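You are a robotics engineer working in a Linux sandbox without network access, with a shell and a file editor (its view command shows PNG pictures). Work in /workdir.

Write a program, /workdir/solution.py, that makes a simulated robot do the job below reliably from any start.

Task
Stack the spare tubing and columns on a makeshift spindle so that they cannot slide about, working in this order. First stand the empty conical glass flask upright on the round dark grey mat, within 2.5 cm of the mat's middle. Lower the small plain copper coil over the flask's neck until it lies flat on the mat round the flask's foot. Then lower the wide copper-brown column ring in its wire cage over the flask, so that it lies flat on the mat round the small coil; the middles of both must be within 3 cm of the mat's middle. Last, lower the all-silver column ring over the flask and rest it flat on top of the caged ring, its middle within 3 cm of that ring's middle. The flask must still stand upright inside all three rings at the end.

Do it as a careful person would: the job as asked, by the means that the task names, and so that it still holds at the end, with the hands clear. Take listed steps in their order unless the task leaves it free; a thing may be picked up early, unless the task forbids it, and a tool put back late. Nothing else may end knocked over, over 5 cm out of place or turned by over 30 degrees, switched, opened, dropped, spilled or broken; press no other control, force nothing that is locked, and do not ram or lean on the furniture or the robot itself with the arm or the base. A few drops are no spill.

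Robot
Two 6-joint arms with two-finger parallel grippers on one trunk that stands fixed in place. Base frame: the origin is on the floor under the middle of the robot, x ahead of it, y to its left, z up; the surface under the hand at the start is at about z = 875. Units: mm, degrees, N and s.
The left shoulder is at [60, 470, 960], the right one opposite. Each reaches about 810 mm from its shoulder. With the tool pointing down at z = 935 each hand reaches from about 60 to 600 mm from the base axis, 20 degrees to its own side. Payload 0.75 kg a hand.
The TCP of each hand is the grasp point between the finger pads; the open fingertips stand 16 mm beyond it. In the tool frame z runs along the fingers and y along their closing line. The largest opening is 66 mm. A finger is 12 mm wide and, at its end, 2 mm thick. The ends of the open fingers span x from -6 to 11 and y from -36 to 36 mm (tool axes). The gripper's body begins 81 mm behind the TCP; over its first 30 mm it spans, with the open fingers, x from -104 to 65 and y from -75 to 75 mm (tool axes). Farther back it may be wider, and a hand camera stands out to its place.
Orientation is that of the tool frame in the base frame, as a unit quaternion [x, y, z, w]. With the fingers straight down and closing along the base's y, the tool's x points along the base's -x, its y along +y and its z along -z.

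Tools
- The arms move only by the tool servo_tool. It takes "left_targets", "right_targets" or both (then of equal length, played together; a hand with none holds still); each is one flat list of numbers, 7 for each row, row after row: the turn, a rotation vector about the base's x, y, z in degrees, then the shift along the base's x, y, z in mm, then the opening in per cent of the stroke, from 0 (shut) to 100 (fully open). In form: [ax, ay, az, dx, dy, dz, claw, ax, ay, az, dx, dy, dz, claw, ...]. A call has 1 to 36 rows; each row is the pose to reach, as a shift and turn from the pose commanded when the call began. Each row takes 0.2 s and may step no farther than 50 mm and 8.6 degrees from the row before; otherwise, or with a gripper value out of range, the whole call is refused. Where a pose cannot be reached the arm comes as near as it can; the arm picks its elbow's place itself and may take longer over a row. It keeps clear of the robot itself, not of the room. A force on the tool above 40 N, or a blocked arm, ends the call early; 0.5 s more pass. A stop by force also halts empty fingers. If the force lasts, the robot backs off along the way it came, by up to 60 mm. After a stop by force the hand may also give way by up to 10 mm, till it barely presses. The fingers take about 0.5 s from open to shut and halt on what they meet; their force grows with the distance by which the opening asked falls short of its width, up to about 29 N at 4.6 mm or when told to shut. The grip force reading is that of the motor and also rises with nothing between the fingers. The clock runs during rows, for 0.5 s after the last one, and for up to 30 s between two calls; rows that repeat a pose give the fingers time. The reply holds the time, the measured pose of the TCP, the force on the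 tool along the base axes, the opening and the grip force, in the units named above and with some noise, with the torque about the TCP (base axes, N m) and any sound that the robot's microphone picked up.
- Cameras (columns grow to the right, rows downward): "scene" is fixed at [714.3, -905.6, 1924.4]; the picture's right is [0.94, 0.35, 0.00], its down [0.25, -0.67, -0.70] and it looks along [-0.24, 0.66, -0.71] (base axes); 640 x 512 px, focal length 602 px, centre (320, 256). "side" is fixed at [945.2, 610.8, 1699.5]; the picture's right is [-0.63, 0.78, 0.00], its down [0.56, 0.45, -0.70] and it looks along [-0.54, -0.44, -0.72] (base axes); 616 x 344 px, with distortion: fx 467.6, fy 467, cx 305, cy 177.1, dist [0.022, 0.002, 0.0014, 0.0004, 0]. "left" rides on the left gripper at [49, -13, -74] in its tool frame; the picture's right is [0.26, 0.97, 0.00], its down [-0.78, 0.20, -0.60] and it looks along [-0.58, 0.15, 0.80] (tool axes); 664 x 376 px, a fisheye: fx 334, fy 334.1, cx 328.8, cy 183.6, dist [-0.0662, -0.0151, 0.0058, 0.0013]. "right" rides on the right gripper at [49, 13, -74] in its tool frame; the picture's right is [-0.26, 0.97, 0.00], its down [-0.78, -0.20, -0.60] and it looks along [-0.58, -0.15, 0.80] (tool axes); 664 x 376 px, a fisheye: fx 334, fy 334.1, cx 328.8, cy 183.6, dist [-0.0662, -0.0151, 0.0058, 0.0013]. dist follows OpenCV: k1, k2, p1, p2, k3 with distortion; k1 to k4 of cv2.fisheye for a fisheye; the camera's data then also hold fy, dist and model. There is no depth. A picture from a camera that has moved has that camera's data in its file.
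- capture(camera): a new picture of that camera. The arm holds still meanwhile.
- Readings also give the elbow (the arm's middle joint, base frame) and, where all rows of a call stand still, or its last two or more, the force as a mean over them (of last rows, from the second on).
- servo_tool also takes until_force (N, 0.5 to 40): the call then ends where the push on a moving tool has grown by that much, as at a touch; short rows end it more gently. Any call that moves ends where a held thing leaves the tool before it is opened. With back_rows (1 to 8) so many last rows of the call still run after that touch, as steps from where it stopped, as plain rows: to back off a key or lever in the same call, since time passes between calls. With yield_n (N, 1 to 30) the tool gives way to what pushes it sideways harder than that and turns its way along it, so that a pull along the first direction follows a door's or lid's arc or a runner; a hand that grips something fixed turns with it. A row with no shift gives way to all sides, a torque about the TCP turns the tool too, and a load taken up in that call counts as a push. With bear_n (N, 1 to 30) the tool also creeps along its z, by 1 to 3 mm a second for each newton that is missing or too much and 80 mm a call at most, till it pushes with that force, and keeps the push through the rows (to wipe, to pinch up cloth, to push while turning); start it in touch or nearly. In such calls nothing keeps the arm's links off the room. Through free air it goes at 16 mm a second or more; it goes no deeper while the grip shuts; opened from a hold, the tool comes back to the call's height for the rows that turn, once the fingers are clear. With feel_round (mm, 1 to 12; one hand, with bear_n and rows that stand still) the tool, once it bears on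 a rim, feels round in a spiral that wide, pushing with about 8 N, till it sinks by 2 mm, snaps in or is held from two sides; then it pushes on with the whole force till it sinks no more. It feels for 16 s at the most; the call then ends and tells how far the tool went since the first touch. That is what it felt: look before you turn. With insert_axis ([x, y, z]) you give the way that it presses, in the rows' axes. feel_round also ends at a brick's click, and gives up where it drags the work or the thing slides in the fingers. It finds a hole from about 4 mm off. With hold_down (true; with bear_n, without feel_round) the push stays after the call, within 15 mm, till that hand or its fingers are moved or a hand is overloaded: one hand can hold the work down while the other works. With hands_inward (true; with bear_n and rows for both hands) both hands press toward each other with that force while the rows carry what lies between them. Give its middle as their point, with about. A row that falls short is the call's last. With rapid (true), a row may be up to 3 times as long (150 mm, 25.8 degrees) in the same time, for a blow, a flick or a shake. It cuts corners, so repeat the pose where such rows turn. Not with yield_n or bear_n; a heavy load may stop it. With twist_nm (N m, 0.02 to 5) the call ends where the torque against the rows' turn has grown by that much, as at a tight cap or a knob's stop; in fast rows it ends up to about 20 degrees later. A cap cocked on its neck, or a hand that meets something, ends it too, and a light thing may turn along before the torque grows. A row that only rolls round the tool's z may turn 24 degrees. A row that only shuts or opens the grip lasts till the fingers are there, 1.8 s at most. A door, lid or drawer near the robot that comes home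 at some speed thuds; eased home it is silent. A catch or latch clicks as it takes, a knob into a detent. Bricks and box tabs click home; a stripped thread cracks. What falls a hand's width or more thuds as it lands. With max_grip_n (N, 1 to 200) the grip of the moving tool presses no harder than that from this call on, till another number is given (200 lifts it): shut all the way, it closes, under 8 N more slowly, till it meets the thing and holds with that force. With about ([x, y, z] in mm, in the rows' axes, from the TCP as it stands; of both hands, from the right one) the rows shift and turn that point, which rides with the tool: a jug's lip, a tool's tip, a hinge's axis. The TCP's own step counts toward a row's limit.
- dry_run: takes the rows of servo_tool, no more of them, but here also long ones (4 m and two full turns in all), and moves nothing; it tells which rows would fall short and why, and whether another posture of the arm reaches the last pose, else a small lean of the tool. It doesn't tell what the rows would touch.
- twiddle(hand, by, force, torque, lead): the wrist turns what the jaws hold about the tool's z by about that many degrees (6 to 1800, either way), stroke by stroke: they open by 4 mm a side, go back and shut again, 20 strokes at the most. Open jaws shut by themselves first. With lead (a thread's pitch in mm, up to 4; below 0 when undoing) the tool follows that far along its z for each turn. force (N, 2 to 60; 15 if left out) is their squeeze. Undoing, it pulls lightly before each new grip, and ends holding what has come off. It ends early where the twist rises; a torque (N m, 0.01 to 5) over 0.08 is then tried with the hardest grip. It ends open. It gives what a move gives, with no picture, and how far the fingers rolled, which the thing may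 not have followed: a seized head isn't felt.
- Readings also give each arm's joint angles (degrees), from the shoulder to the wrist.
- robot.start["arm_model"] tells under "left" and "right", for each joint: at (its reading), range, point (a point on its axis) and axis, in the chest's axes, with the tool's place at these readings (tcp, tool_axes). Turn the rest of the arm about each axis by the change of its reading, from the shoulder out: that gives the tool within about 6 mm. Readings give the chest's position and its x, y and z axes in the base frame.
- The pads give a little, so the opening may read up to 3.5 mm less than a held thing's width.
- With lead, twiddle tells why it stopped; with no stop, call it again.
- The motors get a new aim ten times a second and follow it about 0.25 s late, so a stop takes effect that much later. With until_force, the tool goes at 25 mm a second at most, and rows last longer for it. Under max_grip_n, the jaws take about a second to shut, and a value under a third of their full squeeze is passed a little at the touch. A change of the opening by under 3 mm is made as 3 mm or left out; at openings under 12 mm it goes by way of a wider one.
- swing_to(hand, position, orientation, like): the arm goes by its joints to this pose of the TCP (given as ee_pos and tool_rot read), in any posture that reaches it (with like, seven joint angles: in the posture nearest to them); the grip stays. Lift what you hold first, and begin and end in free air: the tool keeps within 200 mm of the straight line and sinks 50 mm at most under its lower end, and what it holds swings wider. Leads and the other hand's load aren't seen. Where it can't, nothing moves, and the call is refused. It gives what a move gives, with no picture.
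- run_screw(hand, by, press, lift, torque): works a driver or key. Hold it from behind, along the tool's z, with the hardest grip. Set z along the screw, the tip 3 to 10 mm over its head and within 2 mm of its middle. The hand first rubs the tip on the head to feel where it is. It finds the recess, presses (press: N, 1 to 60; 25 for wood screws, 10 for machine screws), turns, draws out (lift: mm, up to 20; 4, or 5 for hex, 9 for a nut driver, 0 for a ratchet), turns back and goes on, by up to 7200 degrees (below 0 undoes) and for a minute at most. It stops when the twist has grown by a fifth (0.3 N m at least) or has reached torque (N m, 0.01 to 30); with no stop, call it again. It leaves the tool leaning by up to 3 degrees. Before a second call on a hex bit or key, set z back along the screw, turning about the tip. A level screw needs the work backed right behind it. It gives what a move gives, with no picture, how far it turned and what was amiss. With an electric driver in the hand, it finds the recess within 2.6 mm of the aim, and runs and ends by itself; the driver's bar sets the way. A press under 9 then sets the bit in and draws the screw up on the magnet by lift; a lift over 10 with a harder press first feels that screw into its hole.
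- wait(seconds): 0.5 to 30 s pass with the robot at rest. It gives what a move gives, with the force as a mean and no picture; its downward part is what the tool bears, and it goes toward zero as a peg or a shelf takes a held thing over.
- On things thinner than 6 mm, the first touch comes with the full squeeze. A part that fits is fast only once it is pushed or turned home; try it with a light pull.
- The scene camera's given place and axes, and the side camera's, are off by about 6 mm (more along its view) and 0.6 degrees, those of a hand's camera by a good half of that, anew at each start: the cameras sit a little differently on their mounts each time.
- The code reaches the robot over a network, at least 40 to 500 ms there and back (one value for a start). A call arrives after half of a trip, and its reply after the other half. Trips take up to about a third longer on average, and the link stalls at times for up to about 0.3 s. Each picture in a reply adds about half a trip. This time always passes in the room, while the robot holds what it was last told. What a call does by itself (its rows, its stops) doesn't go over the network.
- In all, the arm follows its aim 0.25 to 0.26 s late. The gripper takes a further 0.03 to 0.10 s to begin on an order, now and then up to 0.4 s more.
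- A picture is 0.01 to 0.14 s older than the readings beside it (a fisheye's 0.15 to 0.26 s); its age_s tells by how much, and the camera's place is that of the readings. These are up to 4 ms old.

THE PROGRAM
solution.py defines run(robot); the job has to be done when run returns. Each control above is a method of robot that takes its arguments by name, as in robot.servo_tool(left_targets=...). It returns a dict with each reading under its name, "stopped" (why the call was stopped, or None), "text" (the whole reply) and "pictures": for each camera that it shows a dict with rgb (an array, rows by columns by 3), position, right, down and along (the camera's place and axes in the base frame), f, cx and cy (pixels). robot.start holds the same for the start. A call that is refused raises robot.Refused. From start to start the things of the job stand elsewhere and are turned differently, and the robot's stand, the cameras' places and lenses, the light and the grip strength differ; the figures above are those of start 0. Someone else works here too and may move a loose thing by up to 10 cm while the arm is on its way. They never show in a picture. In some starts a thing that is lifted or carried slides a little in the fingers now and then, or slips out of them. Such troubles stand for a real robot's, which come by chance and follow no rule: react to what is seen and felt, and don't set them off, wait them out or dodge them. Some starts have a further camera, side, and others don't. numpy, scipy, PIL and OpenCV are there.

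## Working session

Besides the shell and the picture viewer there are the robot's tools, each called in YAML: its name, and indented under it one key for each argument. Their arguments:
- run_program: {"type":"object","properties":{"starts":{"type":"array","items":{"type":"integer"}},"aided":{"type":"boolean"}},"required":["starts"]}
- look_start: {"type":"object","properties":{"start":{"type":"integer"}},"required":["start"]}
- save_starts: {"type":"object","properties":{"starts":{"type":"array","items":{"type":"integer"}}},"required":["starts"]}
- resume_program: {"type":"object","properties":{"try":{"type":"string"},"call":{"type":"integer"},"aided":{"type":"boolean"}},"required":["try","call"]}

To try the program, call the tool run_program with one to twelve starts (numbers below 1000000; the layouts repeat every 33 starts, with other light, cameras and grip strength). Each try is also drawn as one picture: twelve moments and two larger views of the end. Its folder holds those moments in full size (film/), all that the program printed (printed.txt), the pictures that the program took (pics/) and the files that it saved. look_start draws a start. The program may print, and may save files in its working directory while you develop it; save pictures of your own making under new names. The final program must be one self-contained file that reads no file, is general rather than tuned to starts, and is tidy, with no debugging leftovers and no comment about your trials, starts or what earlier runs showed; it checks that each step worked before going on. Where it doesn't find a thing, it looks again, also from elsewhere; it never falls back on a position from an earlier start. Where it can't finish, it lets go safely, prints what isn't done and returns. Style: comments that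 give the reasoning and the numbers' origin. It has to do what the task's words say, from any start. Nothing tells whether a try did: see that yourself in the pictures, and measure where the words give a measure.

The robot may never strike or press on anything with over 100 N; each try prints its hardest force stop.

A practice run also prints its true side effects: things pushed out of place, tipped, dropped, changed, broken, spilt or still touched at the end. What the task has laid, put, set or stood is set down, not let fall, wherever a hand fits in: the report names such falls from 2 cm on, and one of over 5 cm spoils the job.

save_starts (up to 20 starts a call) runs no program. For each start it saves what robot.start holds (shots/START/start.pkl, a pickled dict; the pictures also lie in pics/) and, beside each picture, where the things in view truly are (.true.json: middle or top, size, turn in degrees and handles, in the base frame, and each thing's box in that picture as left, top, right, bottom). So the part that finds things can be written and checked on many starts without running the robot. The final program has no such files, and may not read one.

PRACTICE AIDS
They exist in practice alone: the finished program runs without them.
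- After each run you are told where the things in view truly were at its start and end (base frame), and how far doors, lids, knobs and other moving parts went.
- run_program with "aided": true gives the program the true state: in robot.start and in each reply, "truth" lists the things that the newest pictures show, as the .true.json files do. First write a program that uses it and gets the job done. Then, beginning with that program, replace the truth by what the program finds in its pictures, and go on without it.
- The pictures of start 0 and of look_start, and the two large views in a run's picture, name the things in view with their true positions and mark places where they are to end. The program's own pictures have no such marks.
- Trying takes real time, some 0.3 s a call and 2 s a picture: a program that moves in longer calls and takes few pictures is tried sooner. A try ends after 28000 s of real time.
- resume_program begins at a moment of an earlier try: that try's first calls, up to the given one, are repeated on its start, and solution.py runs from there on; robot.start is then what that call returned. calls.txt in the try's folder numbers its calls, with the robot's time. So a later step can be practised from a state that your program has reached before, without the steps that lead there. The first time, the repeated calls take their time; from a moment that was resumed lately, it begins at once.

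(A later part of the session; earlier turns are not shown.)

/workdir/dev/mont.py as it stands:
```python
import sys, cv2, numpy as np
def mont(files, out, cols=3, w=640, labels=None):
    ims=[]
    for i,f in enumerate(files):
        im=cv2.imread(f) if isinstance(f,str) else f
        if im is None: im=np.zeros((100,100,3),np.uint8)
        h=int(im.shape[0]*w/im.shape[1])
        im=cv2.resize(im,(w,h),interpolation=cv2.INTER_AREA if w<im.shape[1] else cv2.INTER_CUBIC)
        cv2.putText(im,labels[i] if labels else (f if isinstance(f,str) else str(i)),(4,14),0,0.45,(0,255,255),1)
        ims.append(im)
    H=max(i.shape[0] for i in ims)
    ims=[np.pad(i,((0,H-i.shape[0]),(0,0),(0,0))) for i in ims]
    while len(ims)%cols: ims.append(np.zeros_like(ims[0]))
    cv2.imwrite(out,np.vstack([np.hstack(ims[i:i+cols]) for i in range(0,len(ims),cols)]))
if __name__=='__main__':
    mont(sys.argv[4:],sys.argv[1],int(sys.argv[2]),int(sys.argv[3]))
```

View /workdir/dev/m1.png

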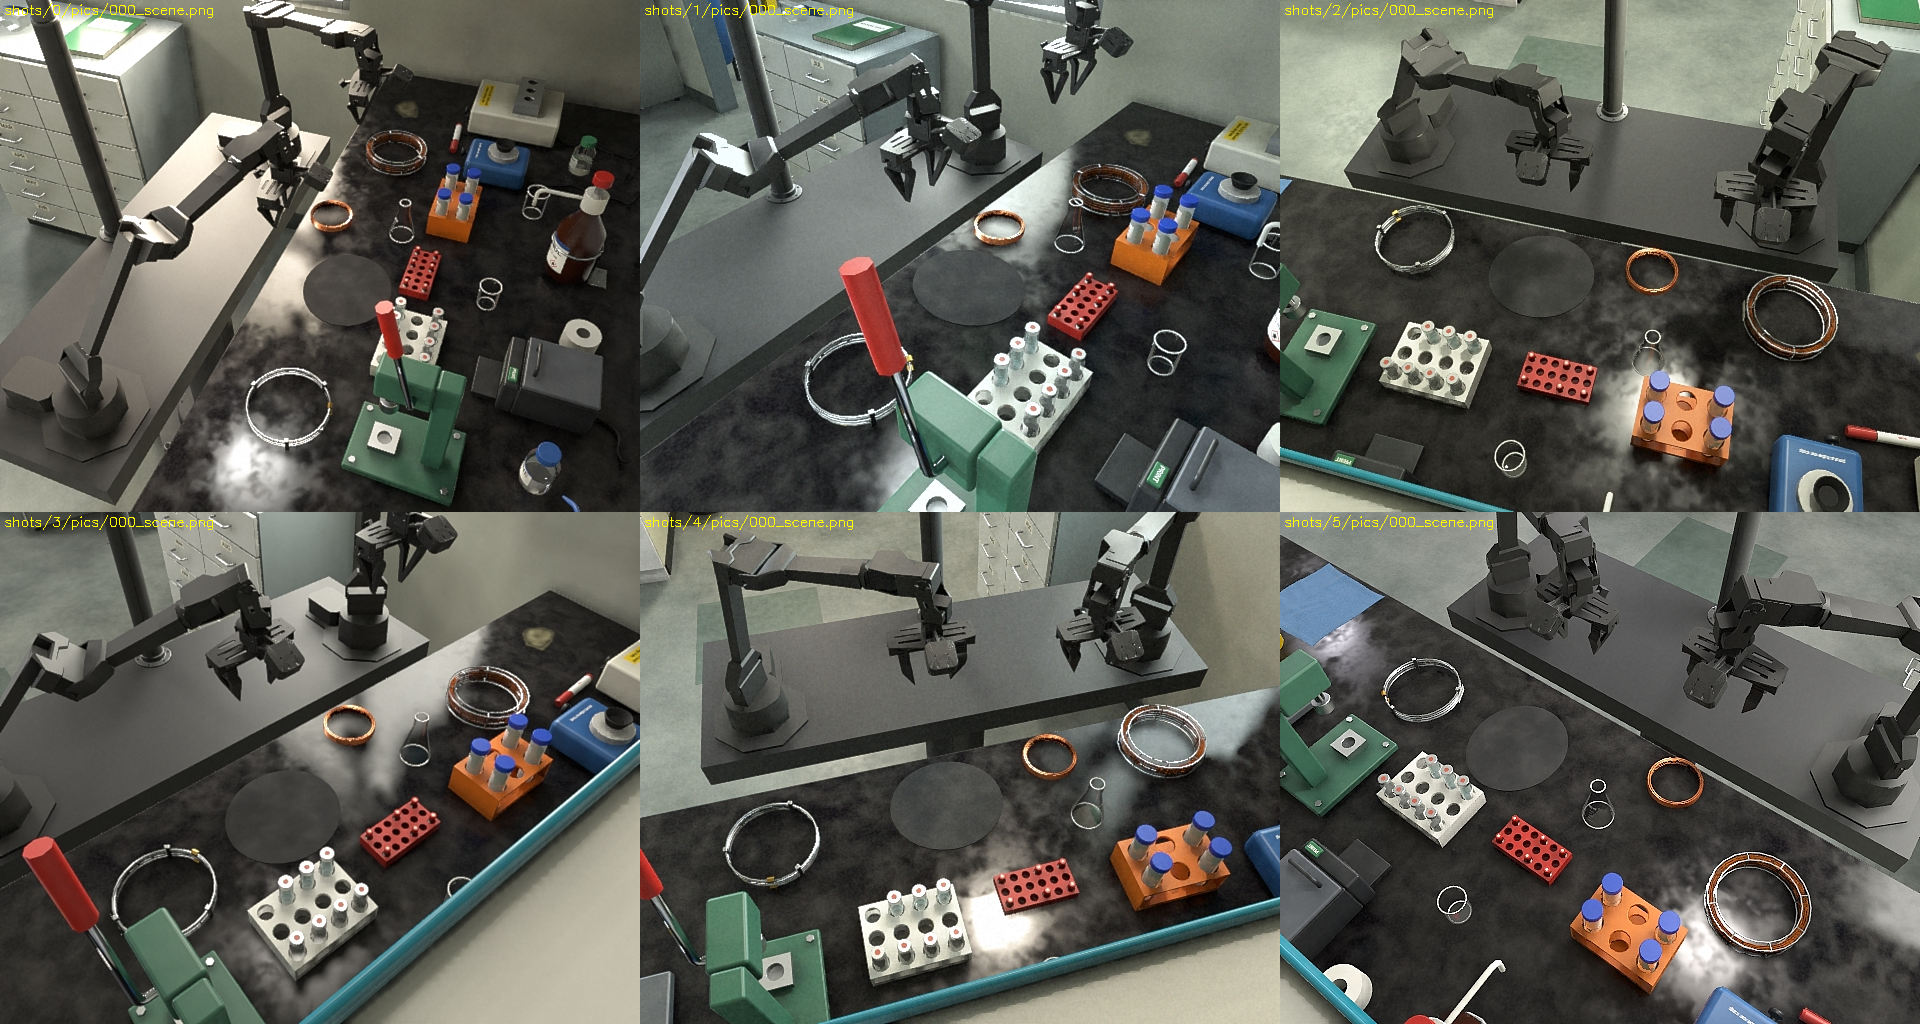

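View /workdir/dev/m2.png

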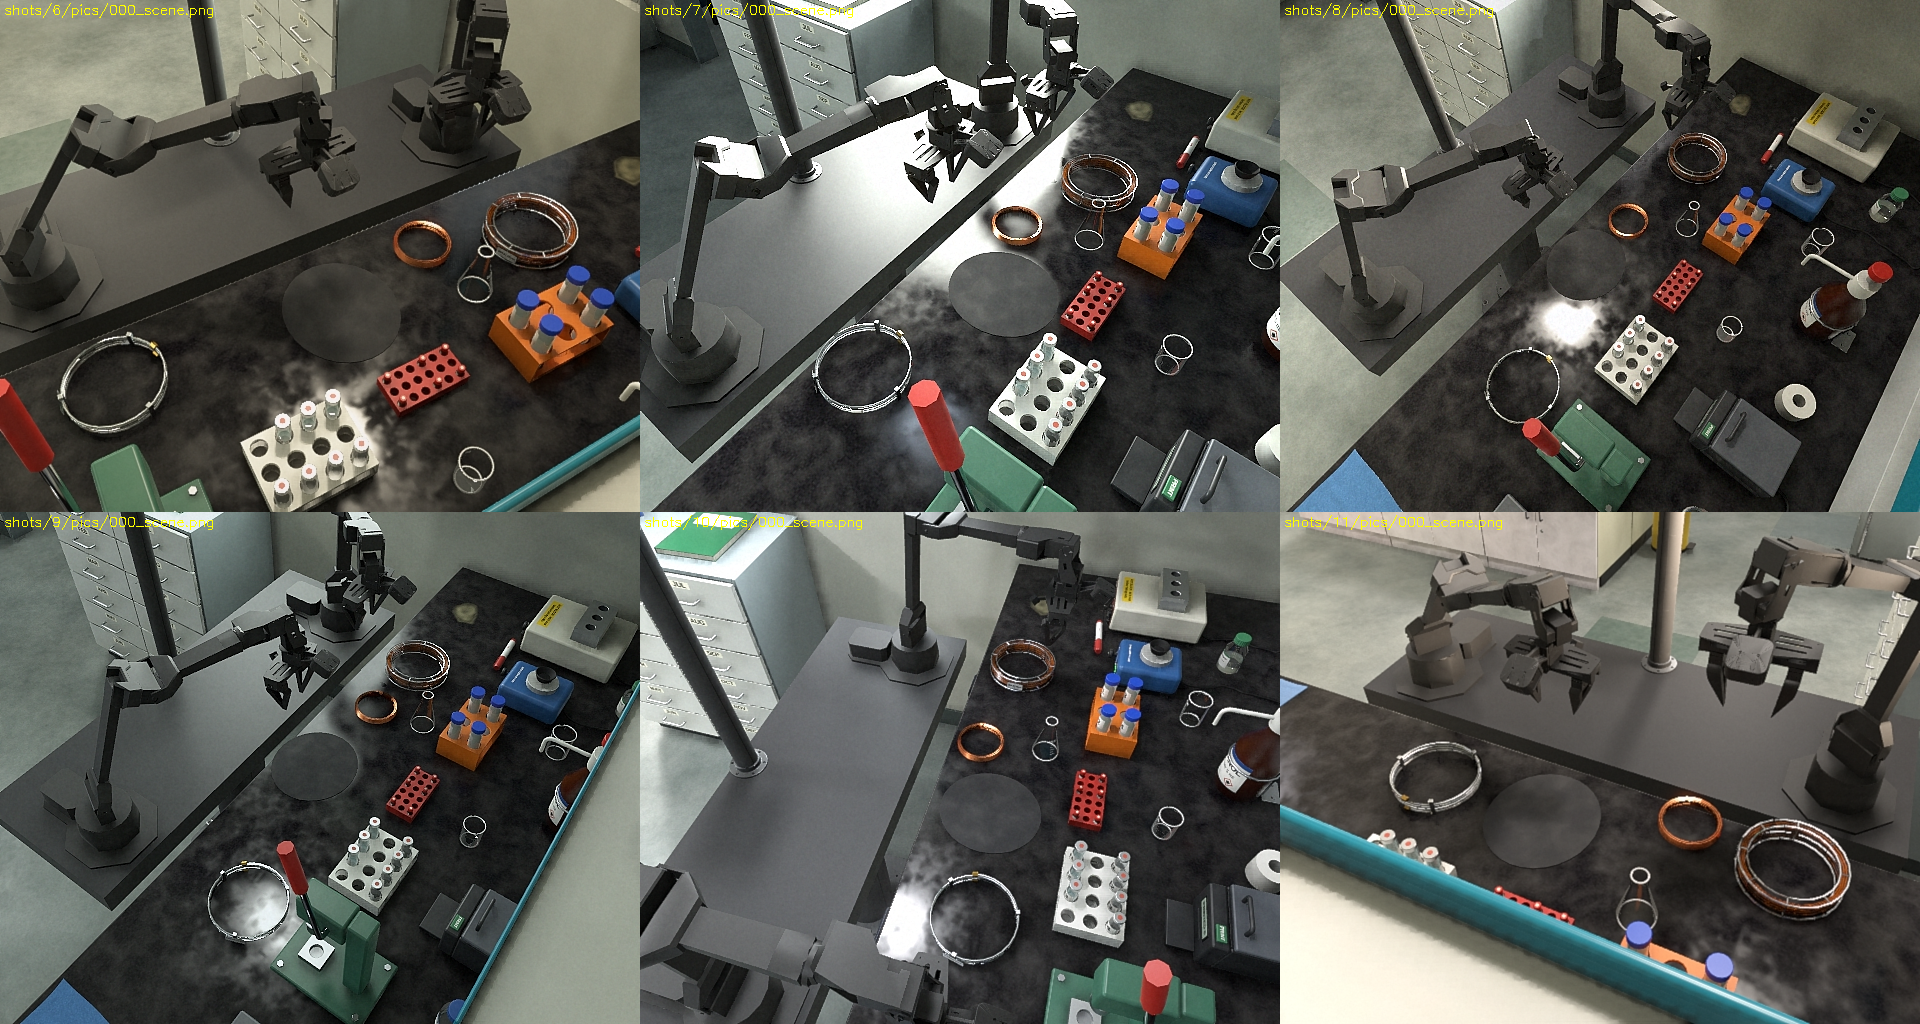

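```bash
cd /workdir; cat > dev/crops.py <<'E'
import sys, json, cv2, numpy as np
sys.path.insert(0,'dev')
from mont import mont
name=sys.argv[1]; cams=sys.argv[2].split(','); out=sys.argv[3]
L=[]
for s in range(40):
    for c in cams:
        T=json.load(open(f'shots/{s}/pics/000_{c}.true.json'))['things']
        for t in T:
            if t['name']==name and 'box' in t:
                b=t['box']; im=cv2.imread(f'shots/{s}/pics/000_{c}.png')
                if b[0]<=0 or b[1]<=0 or b[2]>=im.shape[1]-1 or b[3]>=im.shape[0]-1: continue
                sz=max(b[2]-b[0],b[3]-b[1]); L.append((sz,s,c,b,im))
L.sort(key=lambda x:-x[0])
ims=[];lab=[]
for sz,s,c,b,im in L[:12]:
    cx,cy=(b[0]+b[2])//2,(b[1]+b[3])//2; r=sz//2+8
    p=np.pad(im,((200,200),(200,200),(0,0)))
    ims.append(p[cy+200-r:cy+200+r,cx+200-r:cx+200+r]); lab.append(f'{s} {c}')
mont(ims,out,4,440,lab)
E
python3 dev/crops.py "capillary column" scene,side,left dev/c1.png;python3 dev/crops.py "packed column" scene,side,right dev/c2.png;python3 dev/crops.py "conical flask" scene,side,left dev/c3.png;python3 dev/crops.py "tubing coil" scene,side,left dev/c4.png
```

```text
(no output)
```

View /workdir/dev/c1.png

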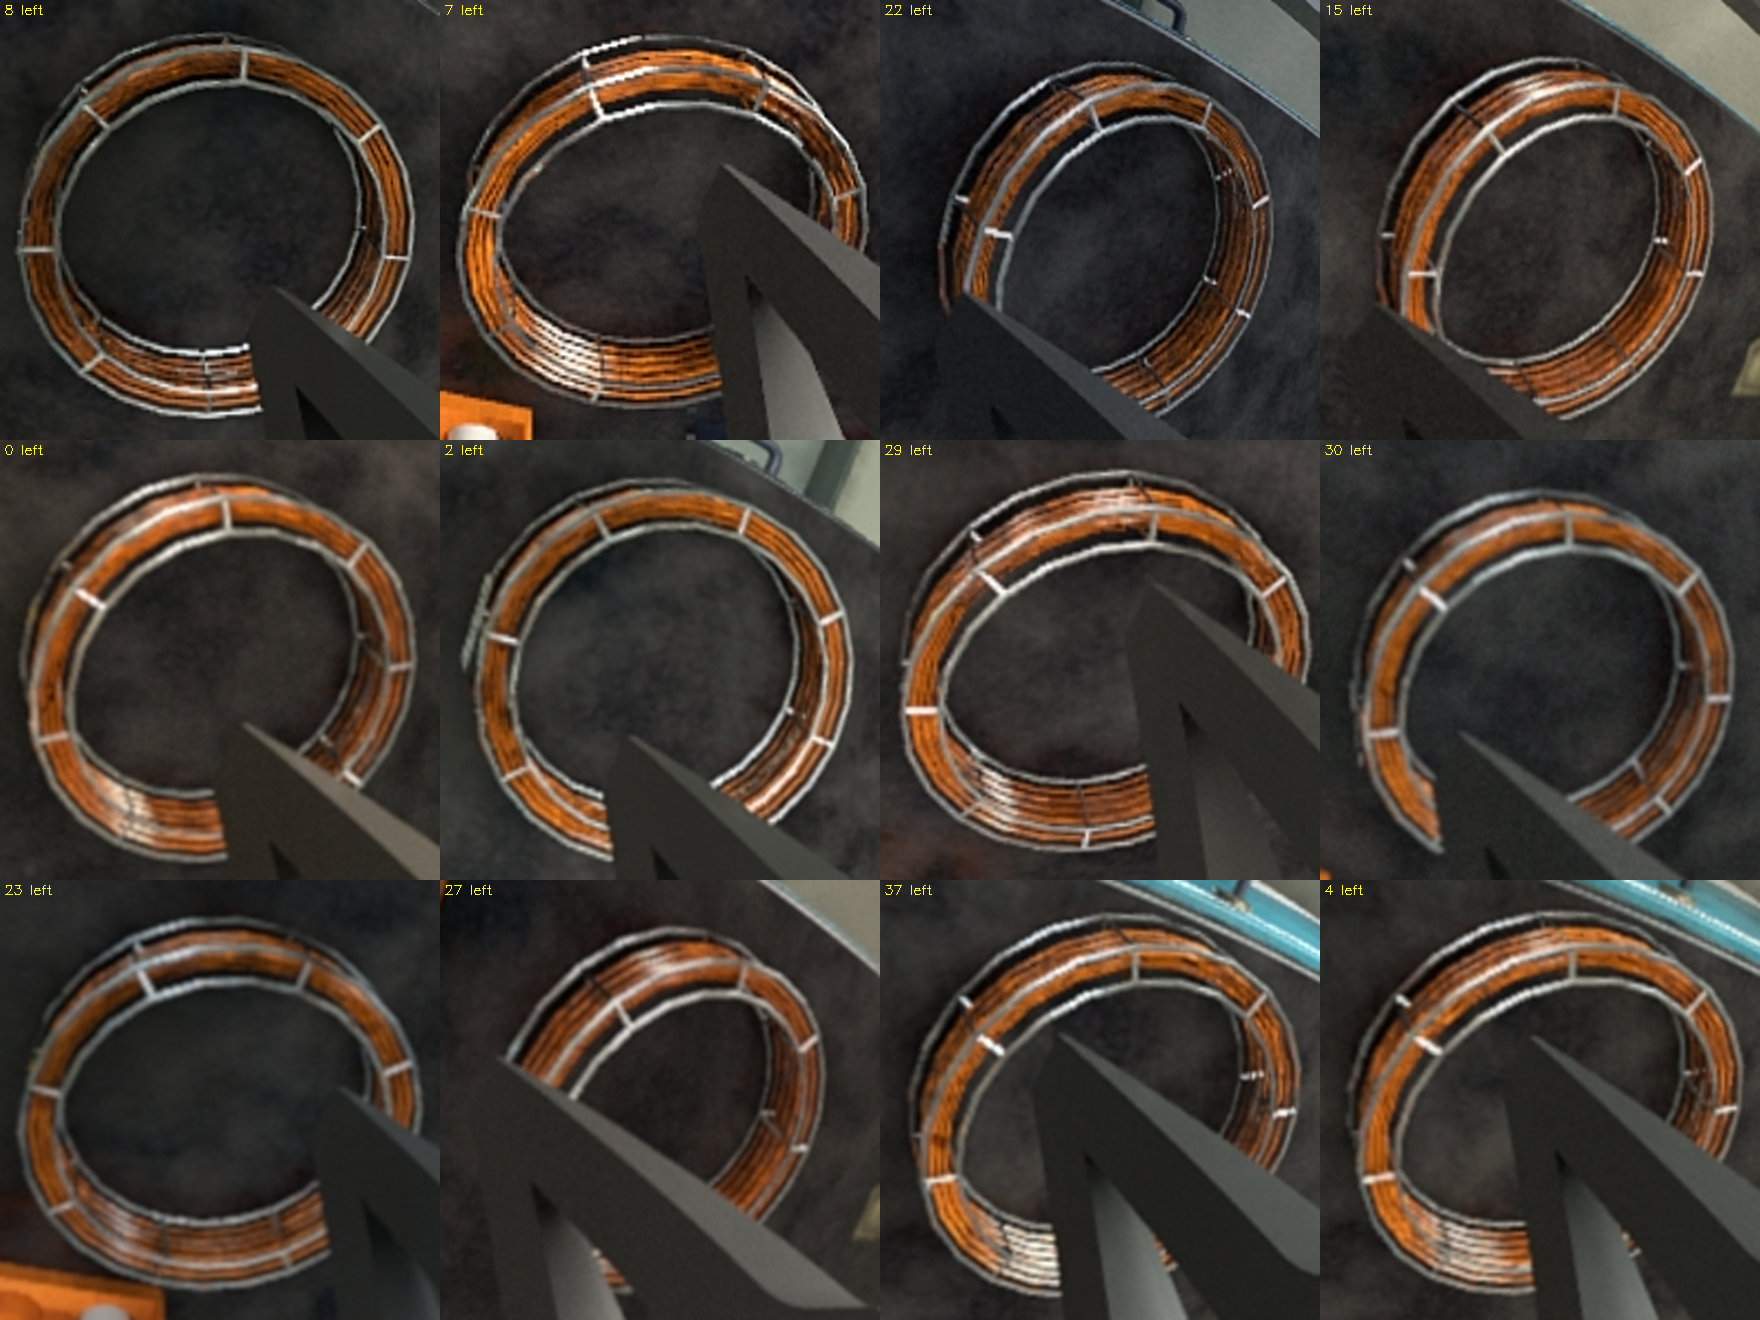

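View /workdir/dev/c2.png

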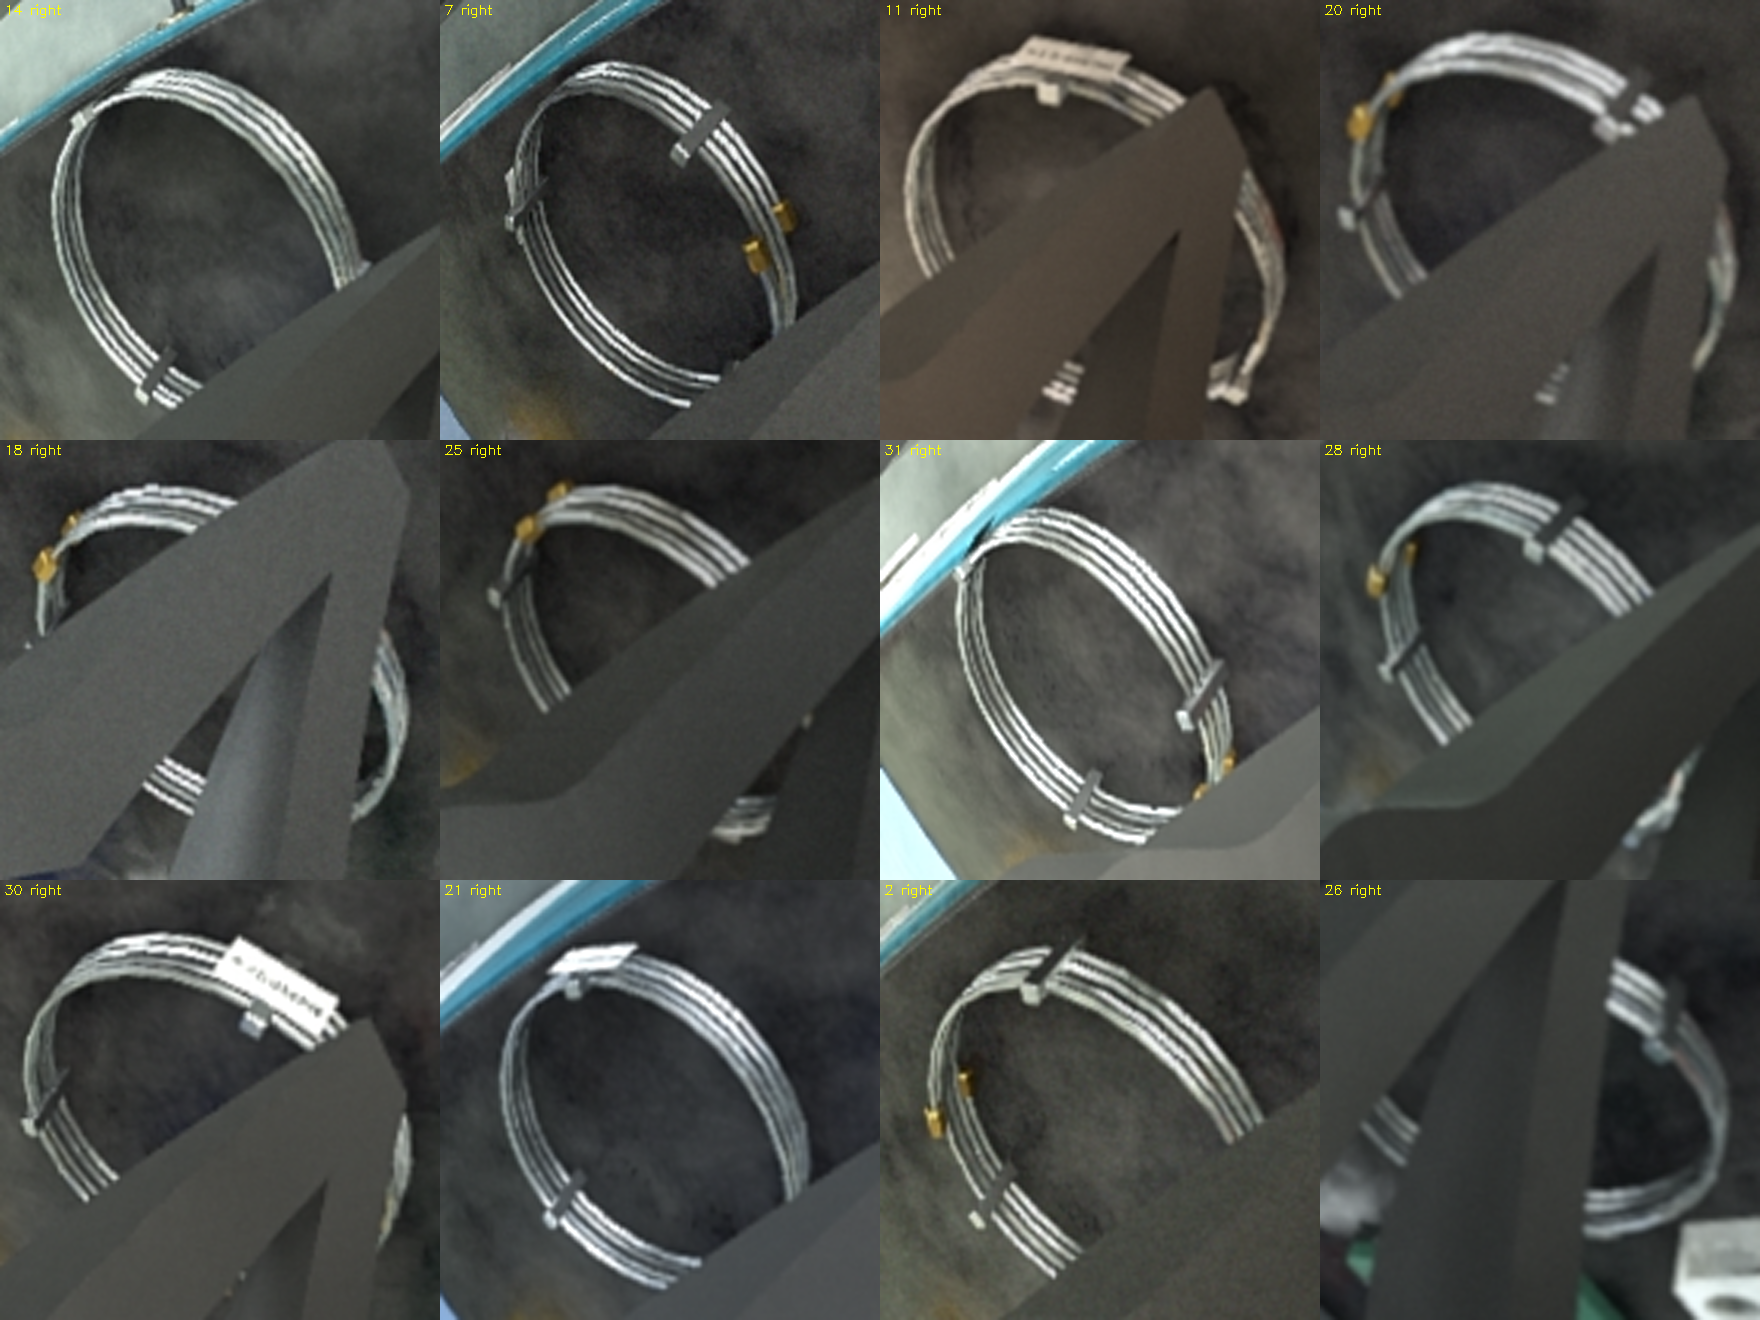

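View /workdir/dev/c3.png

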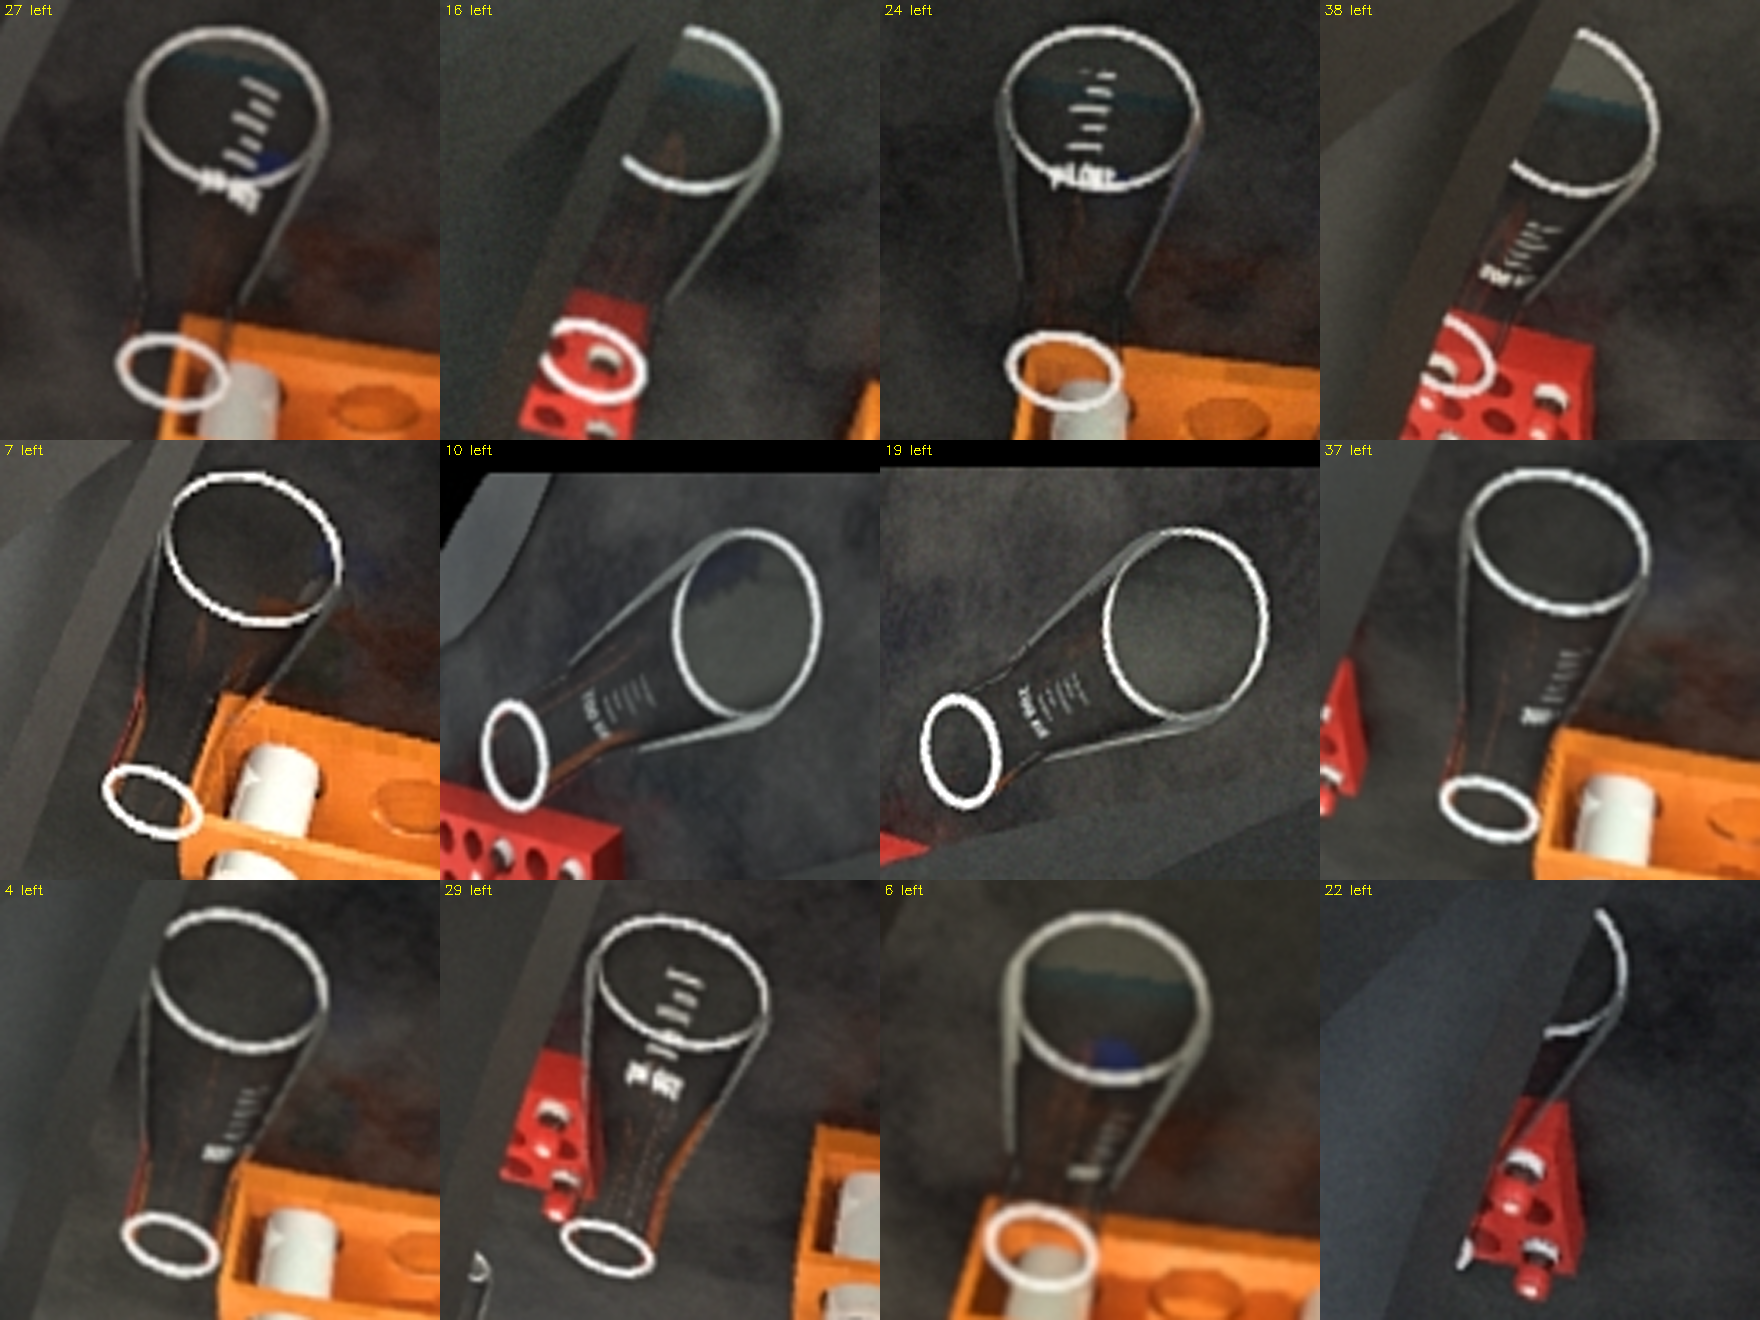

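View /workdir/dev/c4.png

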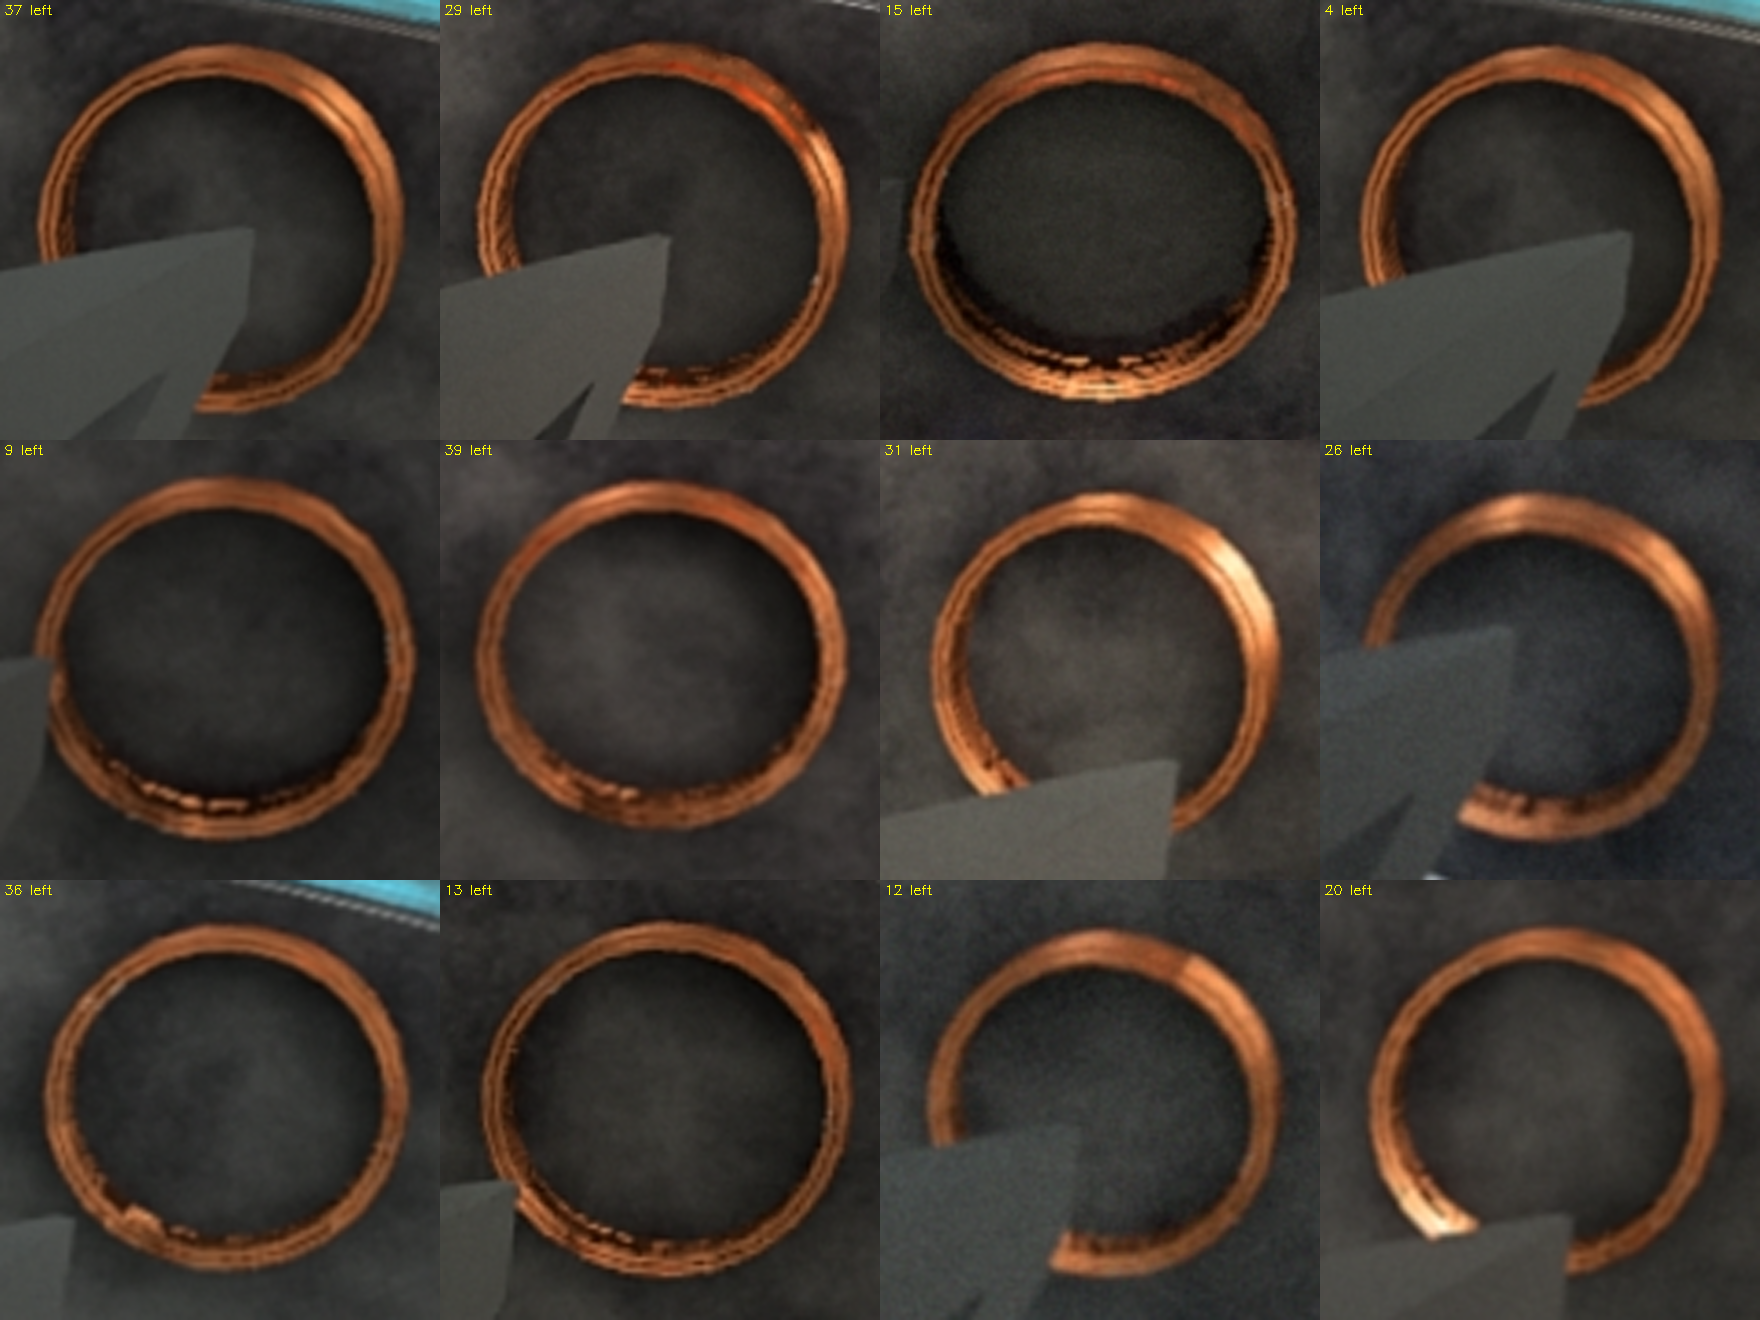

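```bash
cd /workdir; cat > dev/reach.py <<'E'
import pickle, json, glob, numpy as np
def truth(s):
    T={}
    for f in glob.glob(f'shots/{s}/pics/*.true.json'):
        for t in json.load(open(f))['things']:
            T[t['name']]=t
    return T
if __name__=='__main__':
  L=np.array([60,470]);R=np.array([60,-470])
  for s in range(33):
    T=truth(s)
    o=[]
    for n in ['mouse mat','conical flask','tubing coil','capillary column','packed column']:
        c=np.array(T[n]['centre'][:2]); o.append(f"{n[:4]} L{np.linalg.norm(c-L):.0f} R{np.linalg.norm(c-R):.0f}")
    rk=T.get('tube rack'); 
    print(s,' | '.join(o), rk and (rk['centre'],rk['yaw']))
E
python3 dev/reach.py
cat > solution.py <<'E'
import os, sys, time
def run(robot):
    print(os.getcwd(), os.listdir('.'), sys.path, os.path.exists('/workdir/dev'))
    print([a for a in dir(robot) if not a.startswith('_')])
    print(robot.start.keys())
    print(robot.start.get('truth'))
    t=time.time()
    r=robot.servo_tool(left_targets=[0,0,0,0,0,20,100, 0,0,0,0,0,40,100])
    print(time.time()-t); print(r['text']); print(r.keys(), list(r.get('pictures',{})))
    t=time.time()
    r=robot.capture(camera='left')
    print(time.time()-t);print(r['text']); print(r.keys(), list(r.get('pictures',{})))
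    t=time.time()
    r=robot.wait(seconds=0.5)
    print(time.time()-t);print(r['text']); print(r.keys(), list(r.get('pictures',{})))
    r=robot.dry_run(left_targets=[0,0,0,200,-400,0,100])
    print(r)
    t=time.time()
    r=robot.swing_to(hand='left',position=[350,400,1100],orientation=[0,1,0,0])
    print(time.time()-t);print(r['text']); print(r.keys(), list(r.get('pictures',{})))
    r=robot.servo_tool(left_targets=[0,0,0,0,0,0,0]*3)
    print(r['text'])
    r=robot.servo_tool(right_targets=[0,0,0,0,0,0,0]*3)
    print(r['text']);print(list(r.get('pictures',{})))
E
```

```text
0 mous L618 R593 | coni L524 R812 | tubi L375 R724 | capi L352 R1048 | pack L905 R395 ([620.0, 310.0, 905.0], -90.0)
1 mous L574 R574 | coni L477 R814 | tubi L396 R704 | capi L387 R1003 | pack L825 R388 None
2 mous L582 R552 | coni L512 R837 | tubi L370 R721 | capi L301 R1001 | pack L831 R345 None
3 mous L638 R553 | coni L469 R820 | tubi L385 R712 | capi L392 R1028 | pack L863 R420 None
4 mous L699 R504 | coni L575 R755 | tubi L480 R656 | capi L361 R880 | pack L997 R380 ([670.0, 210.0, 905.0], -90.0)
5 mous L716 R489 | coni L555 R681 | tubi L398 R684 | capi L391 R957 | pack L950 R382 None
6 mous L595 R570 | coni L487 R808 | tubi L395 R726 | capi L367 R937 | pack L926 R314 ([620.0, 260.0, 905.0], -90.0)
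7 mous L632 R569 | coni L523 R792 | tubi L453 R666 | capi L390 R905 | pack L844 R316 ([620.0, 260.0, 905.0], -90.0)
8 mous L639 R539 | coni L566 R835 | tubi L509 R684 | capi L390 R971 | pack L976 R454 ([670.0, 260.0, 905.0], -90.0)
9 mous L617 R490 | coni L516 R794 | tubi L429 R713 | capi L336 R897 | pack L1000 R396 None
10 mous L574 R574 | coni L497 R789 | tubi L392 R702 | capi L308 R989 | pack L796 R423 ([620.0, 310.0, 905.0], -90.0)
11 mous L574 R574 | coni L507 R823 | tubi L330 R749 | capi L272 R927 | pack L767 R414 None
12 mous L602 R592 | coni L537 R889 | tubi L445 R759 | capi L355 R1009 | pack L882 R400 None
13 mous L588 R517 | coni L526 R789 | tubi L404 R703 | capi L290 R922 | pack L918 R356 None
14 mous L616 R534 | coni L557 R770 | tubi L427 R647 | capi L317 R929 | pack L808 R336 ([620.0, 260.0, 905.0], -90.0)
15 mous L702 R460 | coni L584 R639 | tubi L473 R709 | capi L322 R881 | pack L899 R312 ([620.0, 160.0, 905.0], -90.0)
16 mous L616 R534 | coni L551 R699 | tubi L446 R660 | capi L357 R885 | pack L970 R343 None
17 mous L623 R541 | coni L505 R769 | tubi L367 R701 | capi L276 R965 | pack L965 R375 None
18 mous L602 R521 | coni L551 R747 | tubi L433 R699 | capi L298 R908 | pack L833 R390 None
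19 mous L597 R560 | coni L449 R830 | tubi L327 R791 | capi L330 R1040 | pack L887 R284 ([620.0, 310.0, 905.0], -90.0)
20 mous L567 R567 | coni L513 R816 | tubi L389 R745 | capi L278 R918 | pack L780 R419 None
21 mous L644 R525 | coni L526 R769 | tubi L448 R649 | capi L403 R880 | pack L927 R292 None
22 mous L679 R500 | coni L614 R671 | tubi L485 R618 | capi L325 R875 | pack L1014 R359 ([620.0, 210.0, 905.0], -90.0)
23 mous L643 R554 | coni L484 R770 | tubi L432 R684 | capi L411 R890 | pack L889 R325 ([620.0, 260.0, 905.0], -90.0)
24 mous L741 R453 | coni L516 R737 | tubi L456 R620 | capi L352 R907 | pack L945 R336 ([620.0, 210.0, 905.0], -90.0)
25 mous L574 R574 | coni L530 R763 | tubi L440 R720 | capi L390 R1011 | pack L834 R375 None
26 mous L631 R602 | coni L571 R792 | tubi L451 R771 | capi L369 R971 | pack L835 R491 None
27 mous L689 R454 | coni L527 R734 | tubi L380 R715 | capi L326 R919 | pack L996 R352 ([620.0, 210.0, 905.0], -90.0)
28 mous L574 R574 | coni L512 R730 | tubi L389 R688 | capi L334 R912 | pack L875 R351 None
29 mous L730 R498 | coni L630 R741 | tubi L498 R643 | capi L419 R835 | pack L916 R353 ([670.0, 210.0, 905.0], -90.0)
30 mous L548 R534 | coni L518 R752 | tubi L397 R711 | capi L375 R991 | pack L803 R409 ([620.0, 310.0, 905.0], -90.0)
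31 mous L669 R475 | coni L574 R741 | tubi L496 R636 | capi L335 R935 | pack L929 R277 None
32 mous L595 R572 | coni L510 R822 | tubi L407 R710 | capi L380 R978 | pack L889 R368 None
```

run_program:
  starts: [0]
  aided: true

```text
start 0: the program ran to its end; ended at 9 s after 7 calls; force stops 0; side effects: none; picture: runs/003_start0/film.png
truly, at the start (base frame, mm): conical flask middle [512.0, 204.0, 928.0], turned -55.0 degrees; mouse mat middle [442.0, -16.0, 876.0], turned 180.0 degrees; tubing coil middle [324.0, 204.0, 883.0], turned 119.0 degrees; capillary column middle [409.0, 518.0, 892.0], turned 163.0 degrees; packed column middle [437.0, -353.0, 892.0], turned -100.0 degrees; centrifuge tube middle [594.0, 362.0, 938.0], turned -90.0 degrees; centrifuge tube middle [594.0, 258.0, 938.0], turned -90.0 degrees; crimp cap middle [580.0, -80.0, 958.0], turned -90.0 degrees; autosampler vial middle [568.0, 25.0, 896.0], turned -90.0 degrees; crimp cap middle [580.0, -120.0, 958.0], turned -90.0 degrees; headspace vial middle [580.0, -80.0, 918.0], turned -90.0 degrees; centrifuge tube middle [646.0, 362.0, 938.0], turned -90.0 degrees; autosampler vial middle [568.0, 91.0, 896.0], turned -90.0 degrees; tube rack middle [620.0, 310.0, 905.0], turned -90.0 degrees; crimp cap middle [580.0, -160.0, 958.0], turned -90.0 degrees; headspace vial middle [580.0, -120.0, 918.0], turned -90.0 degrees
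truly, at the end (base frame, mm): conical flask middle [512.0, 204.0, 928.0], turned -55.0 degrees; mouse mat middle [442.0, -16.0, 876.0], turned 180.0 degrees; tubing coil middle [324.0, 204.0, 883.0], turned 119.0 degrees; capillary column middle [409.0, 518.0, 892.0], turned 163.0 degrees; packed column middle [437.0, -353.0, 892.0], turned -100.0 degrees; centrifuge tube middle [594.0, 362.0, 938.0], turned -90.0 degrees; crimp cap middle [580.0, -80.0, 958.0], turned -90.0 degrees; centrifuge tube middle [594.0, 258.0, 938.0], turned -90.0 degrees; autosampler vial middle [568.0, 25.0, 896.0], turned -90.0 degrees; crimp cap middle [580.0, -120.0, 958.0], turned -90.0 degrees; centrifuge tube middle [646.0, 362.0, 938.0], turned -90.0 degrees; headspace vial middle [580.0, -80.0, 918.0], turned -90.0 degrees; vortex mixer speed dial middle [595.0, 558.0, 911.0], turned to 0.0 degrees (shut 0.0, open 240.0); autosampler vial middle [568.0, 91.0, 896.0], turned -90.0 degrees; tube rack middle [620.0, 310.0, 905.0], turned -90.0 degrees; crimp cap middle [580.0, -160.0, 958.0], turned -90.0 degrees
truly, parts that move: vortex mixer speed dial turns from 0 (shut) to 240 (open) degrees: 0 at the start, 0 to 0 on the way, 0 at the end
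13.8, -9.8, 0.0, 94.6, 0.1, 96.6, 13.7]
left_elbow: [67.9, 468.1, 1266.1]
right_ee_pos: [289.4, -18.7, 1064.0]
right_tool_rot: [-0.001, 1.0, -0.006, -0.004]
right_force: [-2.0, -4.1, -3.4]
right_wrist_torque: [0.12, -0.15, -0.04]
right_width: 66.0
right_grasp_force: 0.1
right_joint angles: [63.0, 36.1, 0.0, 35.2, 0.1, 109.5, 62.9]
right_elbow: [162.0, -270.2, 1167.0]
chest position: [0.0, 0.1, 960.0]
chest axes: [[1.0, 0.0, 0.0], [0.0, 1.0, 0.0], [0.0, 0.0, 1.0]]
dict_keys(['stopped', 'text', 'clock', 'left_ee_pos', 'left_tool_rot', 'left_force', 'left_wrist_torque', 'left_width', 'left_grasp_force', 'left_joint angles', 'left_elbow', 'right_ee_pos', 'right_tool_rot', 'right_force', 'right_wrist_torque', 'right_width', 'right_grasp_force', 'right_joint angles', 'right_elbow', 'chest position', 'chest axes', 'truth', 'pictures']) []
clock: 6.5
left_ee_pos: [352.6, 399.7, 1092.3]
left_tool_rot: [0.001, 1.0, 0.003, -0.012]
left_force: [9.7, -0.7, 3.3]
left_mean force: [10.07, -2.39, 3.91]
left_wrist_torque: [-0.09, -0.04, -0.06]
left_width: 0.0
left_grasp_force: 22.9
left_joint angles: [13.5, -9.8, 0.0, 94.8, -0.1, 96.5, 13.4]
left_elbow: [66.8, 468.0, 1266.1]
right_ee_pos: [289.4, -18.7, 1064.1]
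right_tool_rot: [-0.001, 1.0, -0.006, -0.004]
right_force: [-2.0, -4.6, -4.1]
right_mean force: [-2.53, -4.33, -2.74]
right_wrist_torque: [0.07, -0.1, -0.02]
right_width: 66.0
right_grasp_force: 0.0
right_joint angles: [63.0, 36.1, 0.0, 35.1, 0.1, 109.5, 62.9]
right_elbow: [162.0, -270.2, 1167.0]
left joints allow a turn about the tool's z of: [180.0, -160.0]
chest position: [0.0, 0.1, 960.0]
chest axes: [[1.0, 0.0, 0.0], [0.0, 1.0, 0.0], [0.0, 0.0, 1.0]]
clock: 8.4
left_ee_pos: [352.4, 399.7, 1092.3]
left_tool_rot: [0.001, 1.0, 0.003, -0.012]
left_force: [9.2, -1.2, 1.9]
left_mean force: [9.38, -1.43, 3.11]
left_wrist_torque: [-0.12, -0.05, -0.06]
left_width: 0.0
left_grasp_force: 22.5
left_joint angles: [13.6, -9.9, 0.0, 94.9, -0.1, 96.5, 13.4]
left_elbow: [66.8, 468.0, 1266.1]
right_ee_pos: [289.4, -18.8, 1063.9]
right_tool_rot: [-0.001, 1.0, -0.006, -0.004]
right_force: [4.8, 8.9, 5.5]
right_mean force: [3.33, 6.83, 4.69]
right_wrist_torque: [-0.28, 0.06, -0.03]
right_width: 0.0
right_grasp_force: 21.0
right_joint angles: [63.0, 36.1, 0.0, 35.2, 0.1, 109.5, 62.9]
right_elbow: [162.0, -270.2, 1167.0]
right joints allow a turn about the tool's z of: [110.0, -230.0]
chest position: [0.0, 0.1, 960.0]
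chest axes: [[1.0, 0.0, 0.0], [0.0, 1.0, 0.0], [0.0, 0.0, 1.0]]
[]
```

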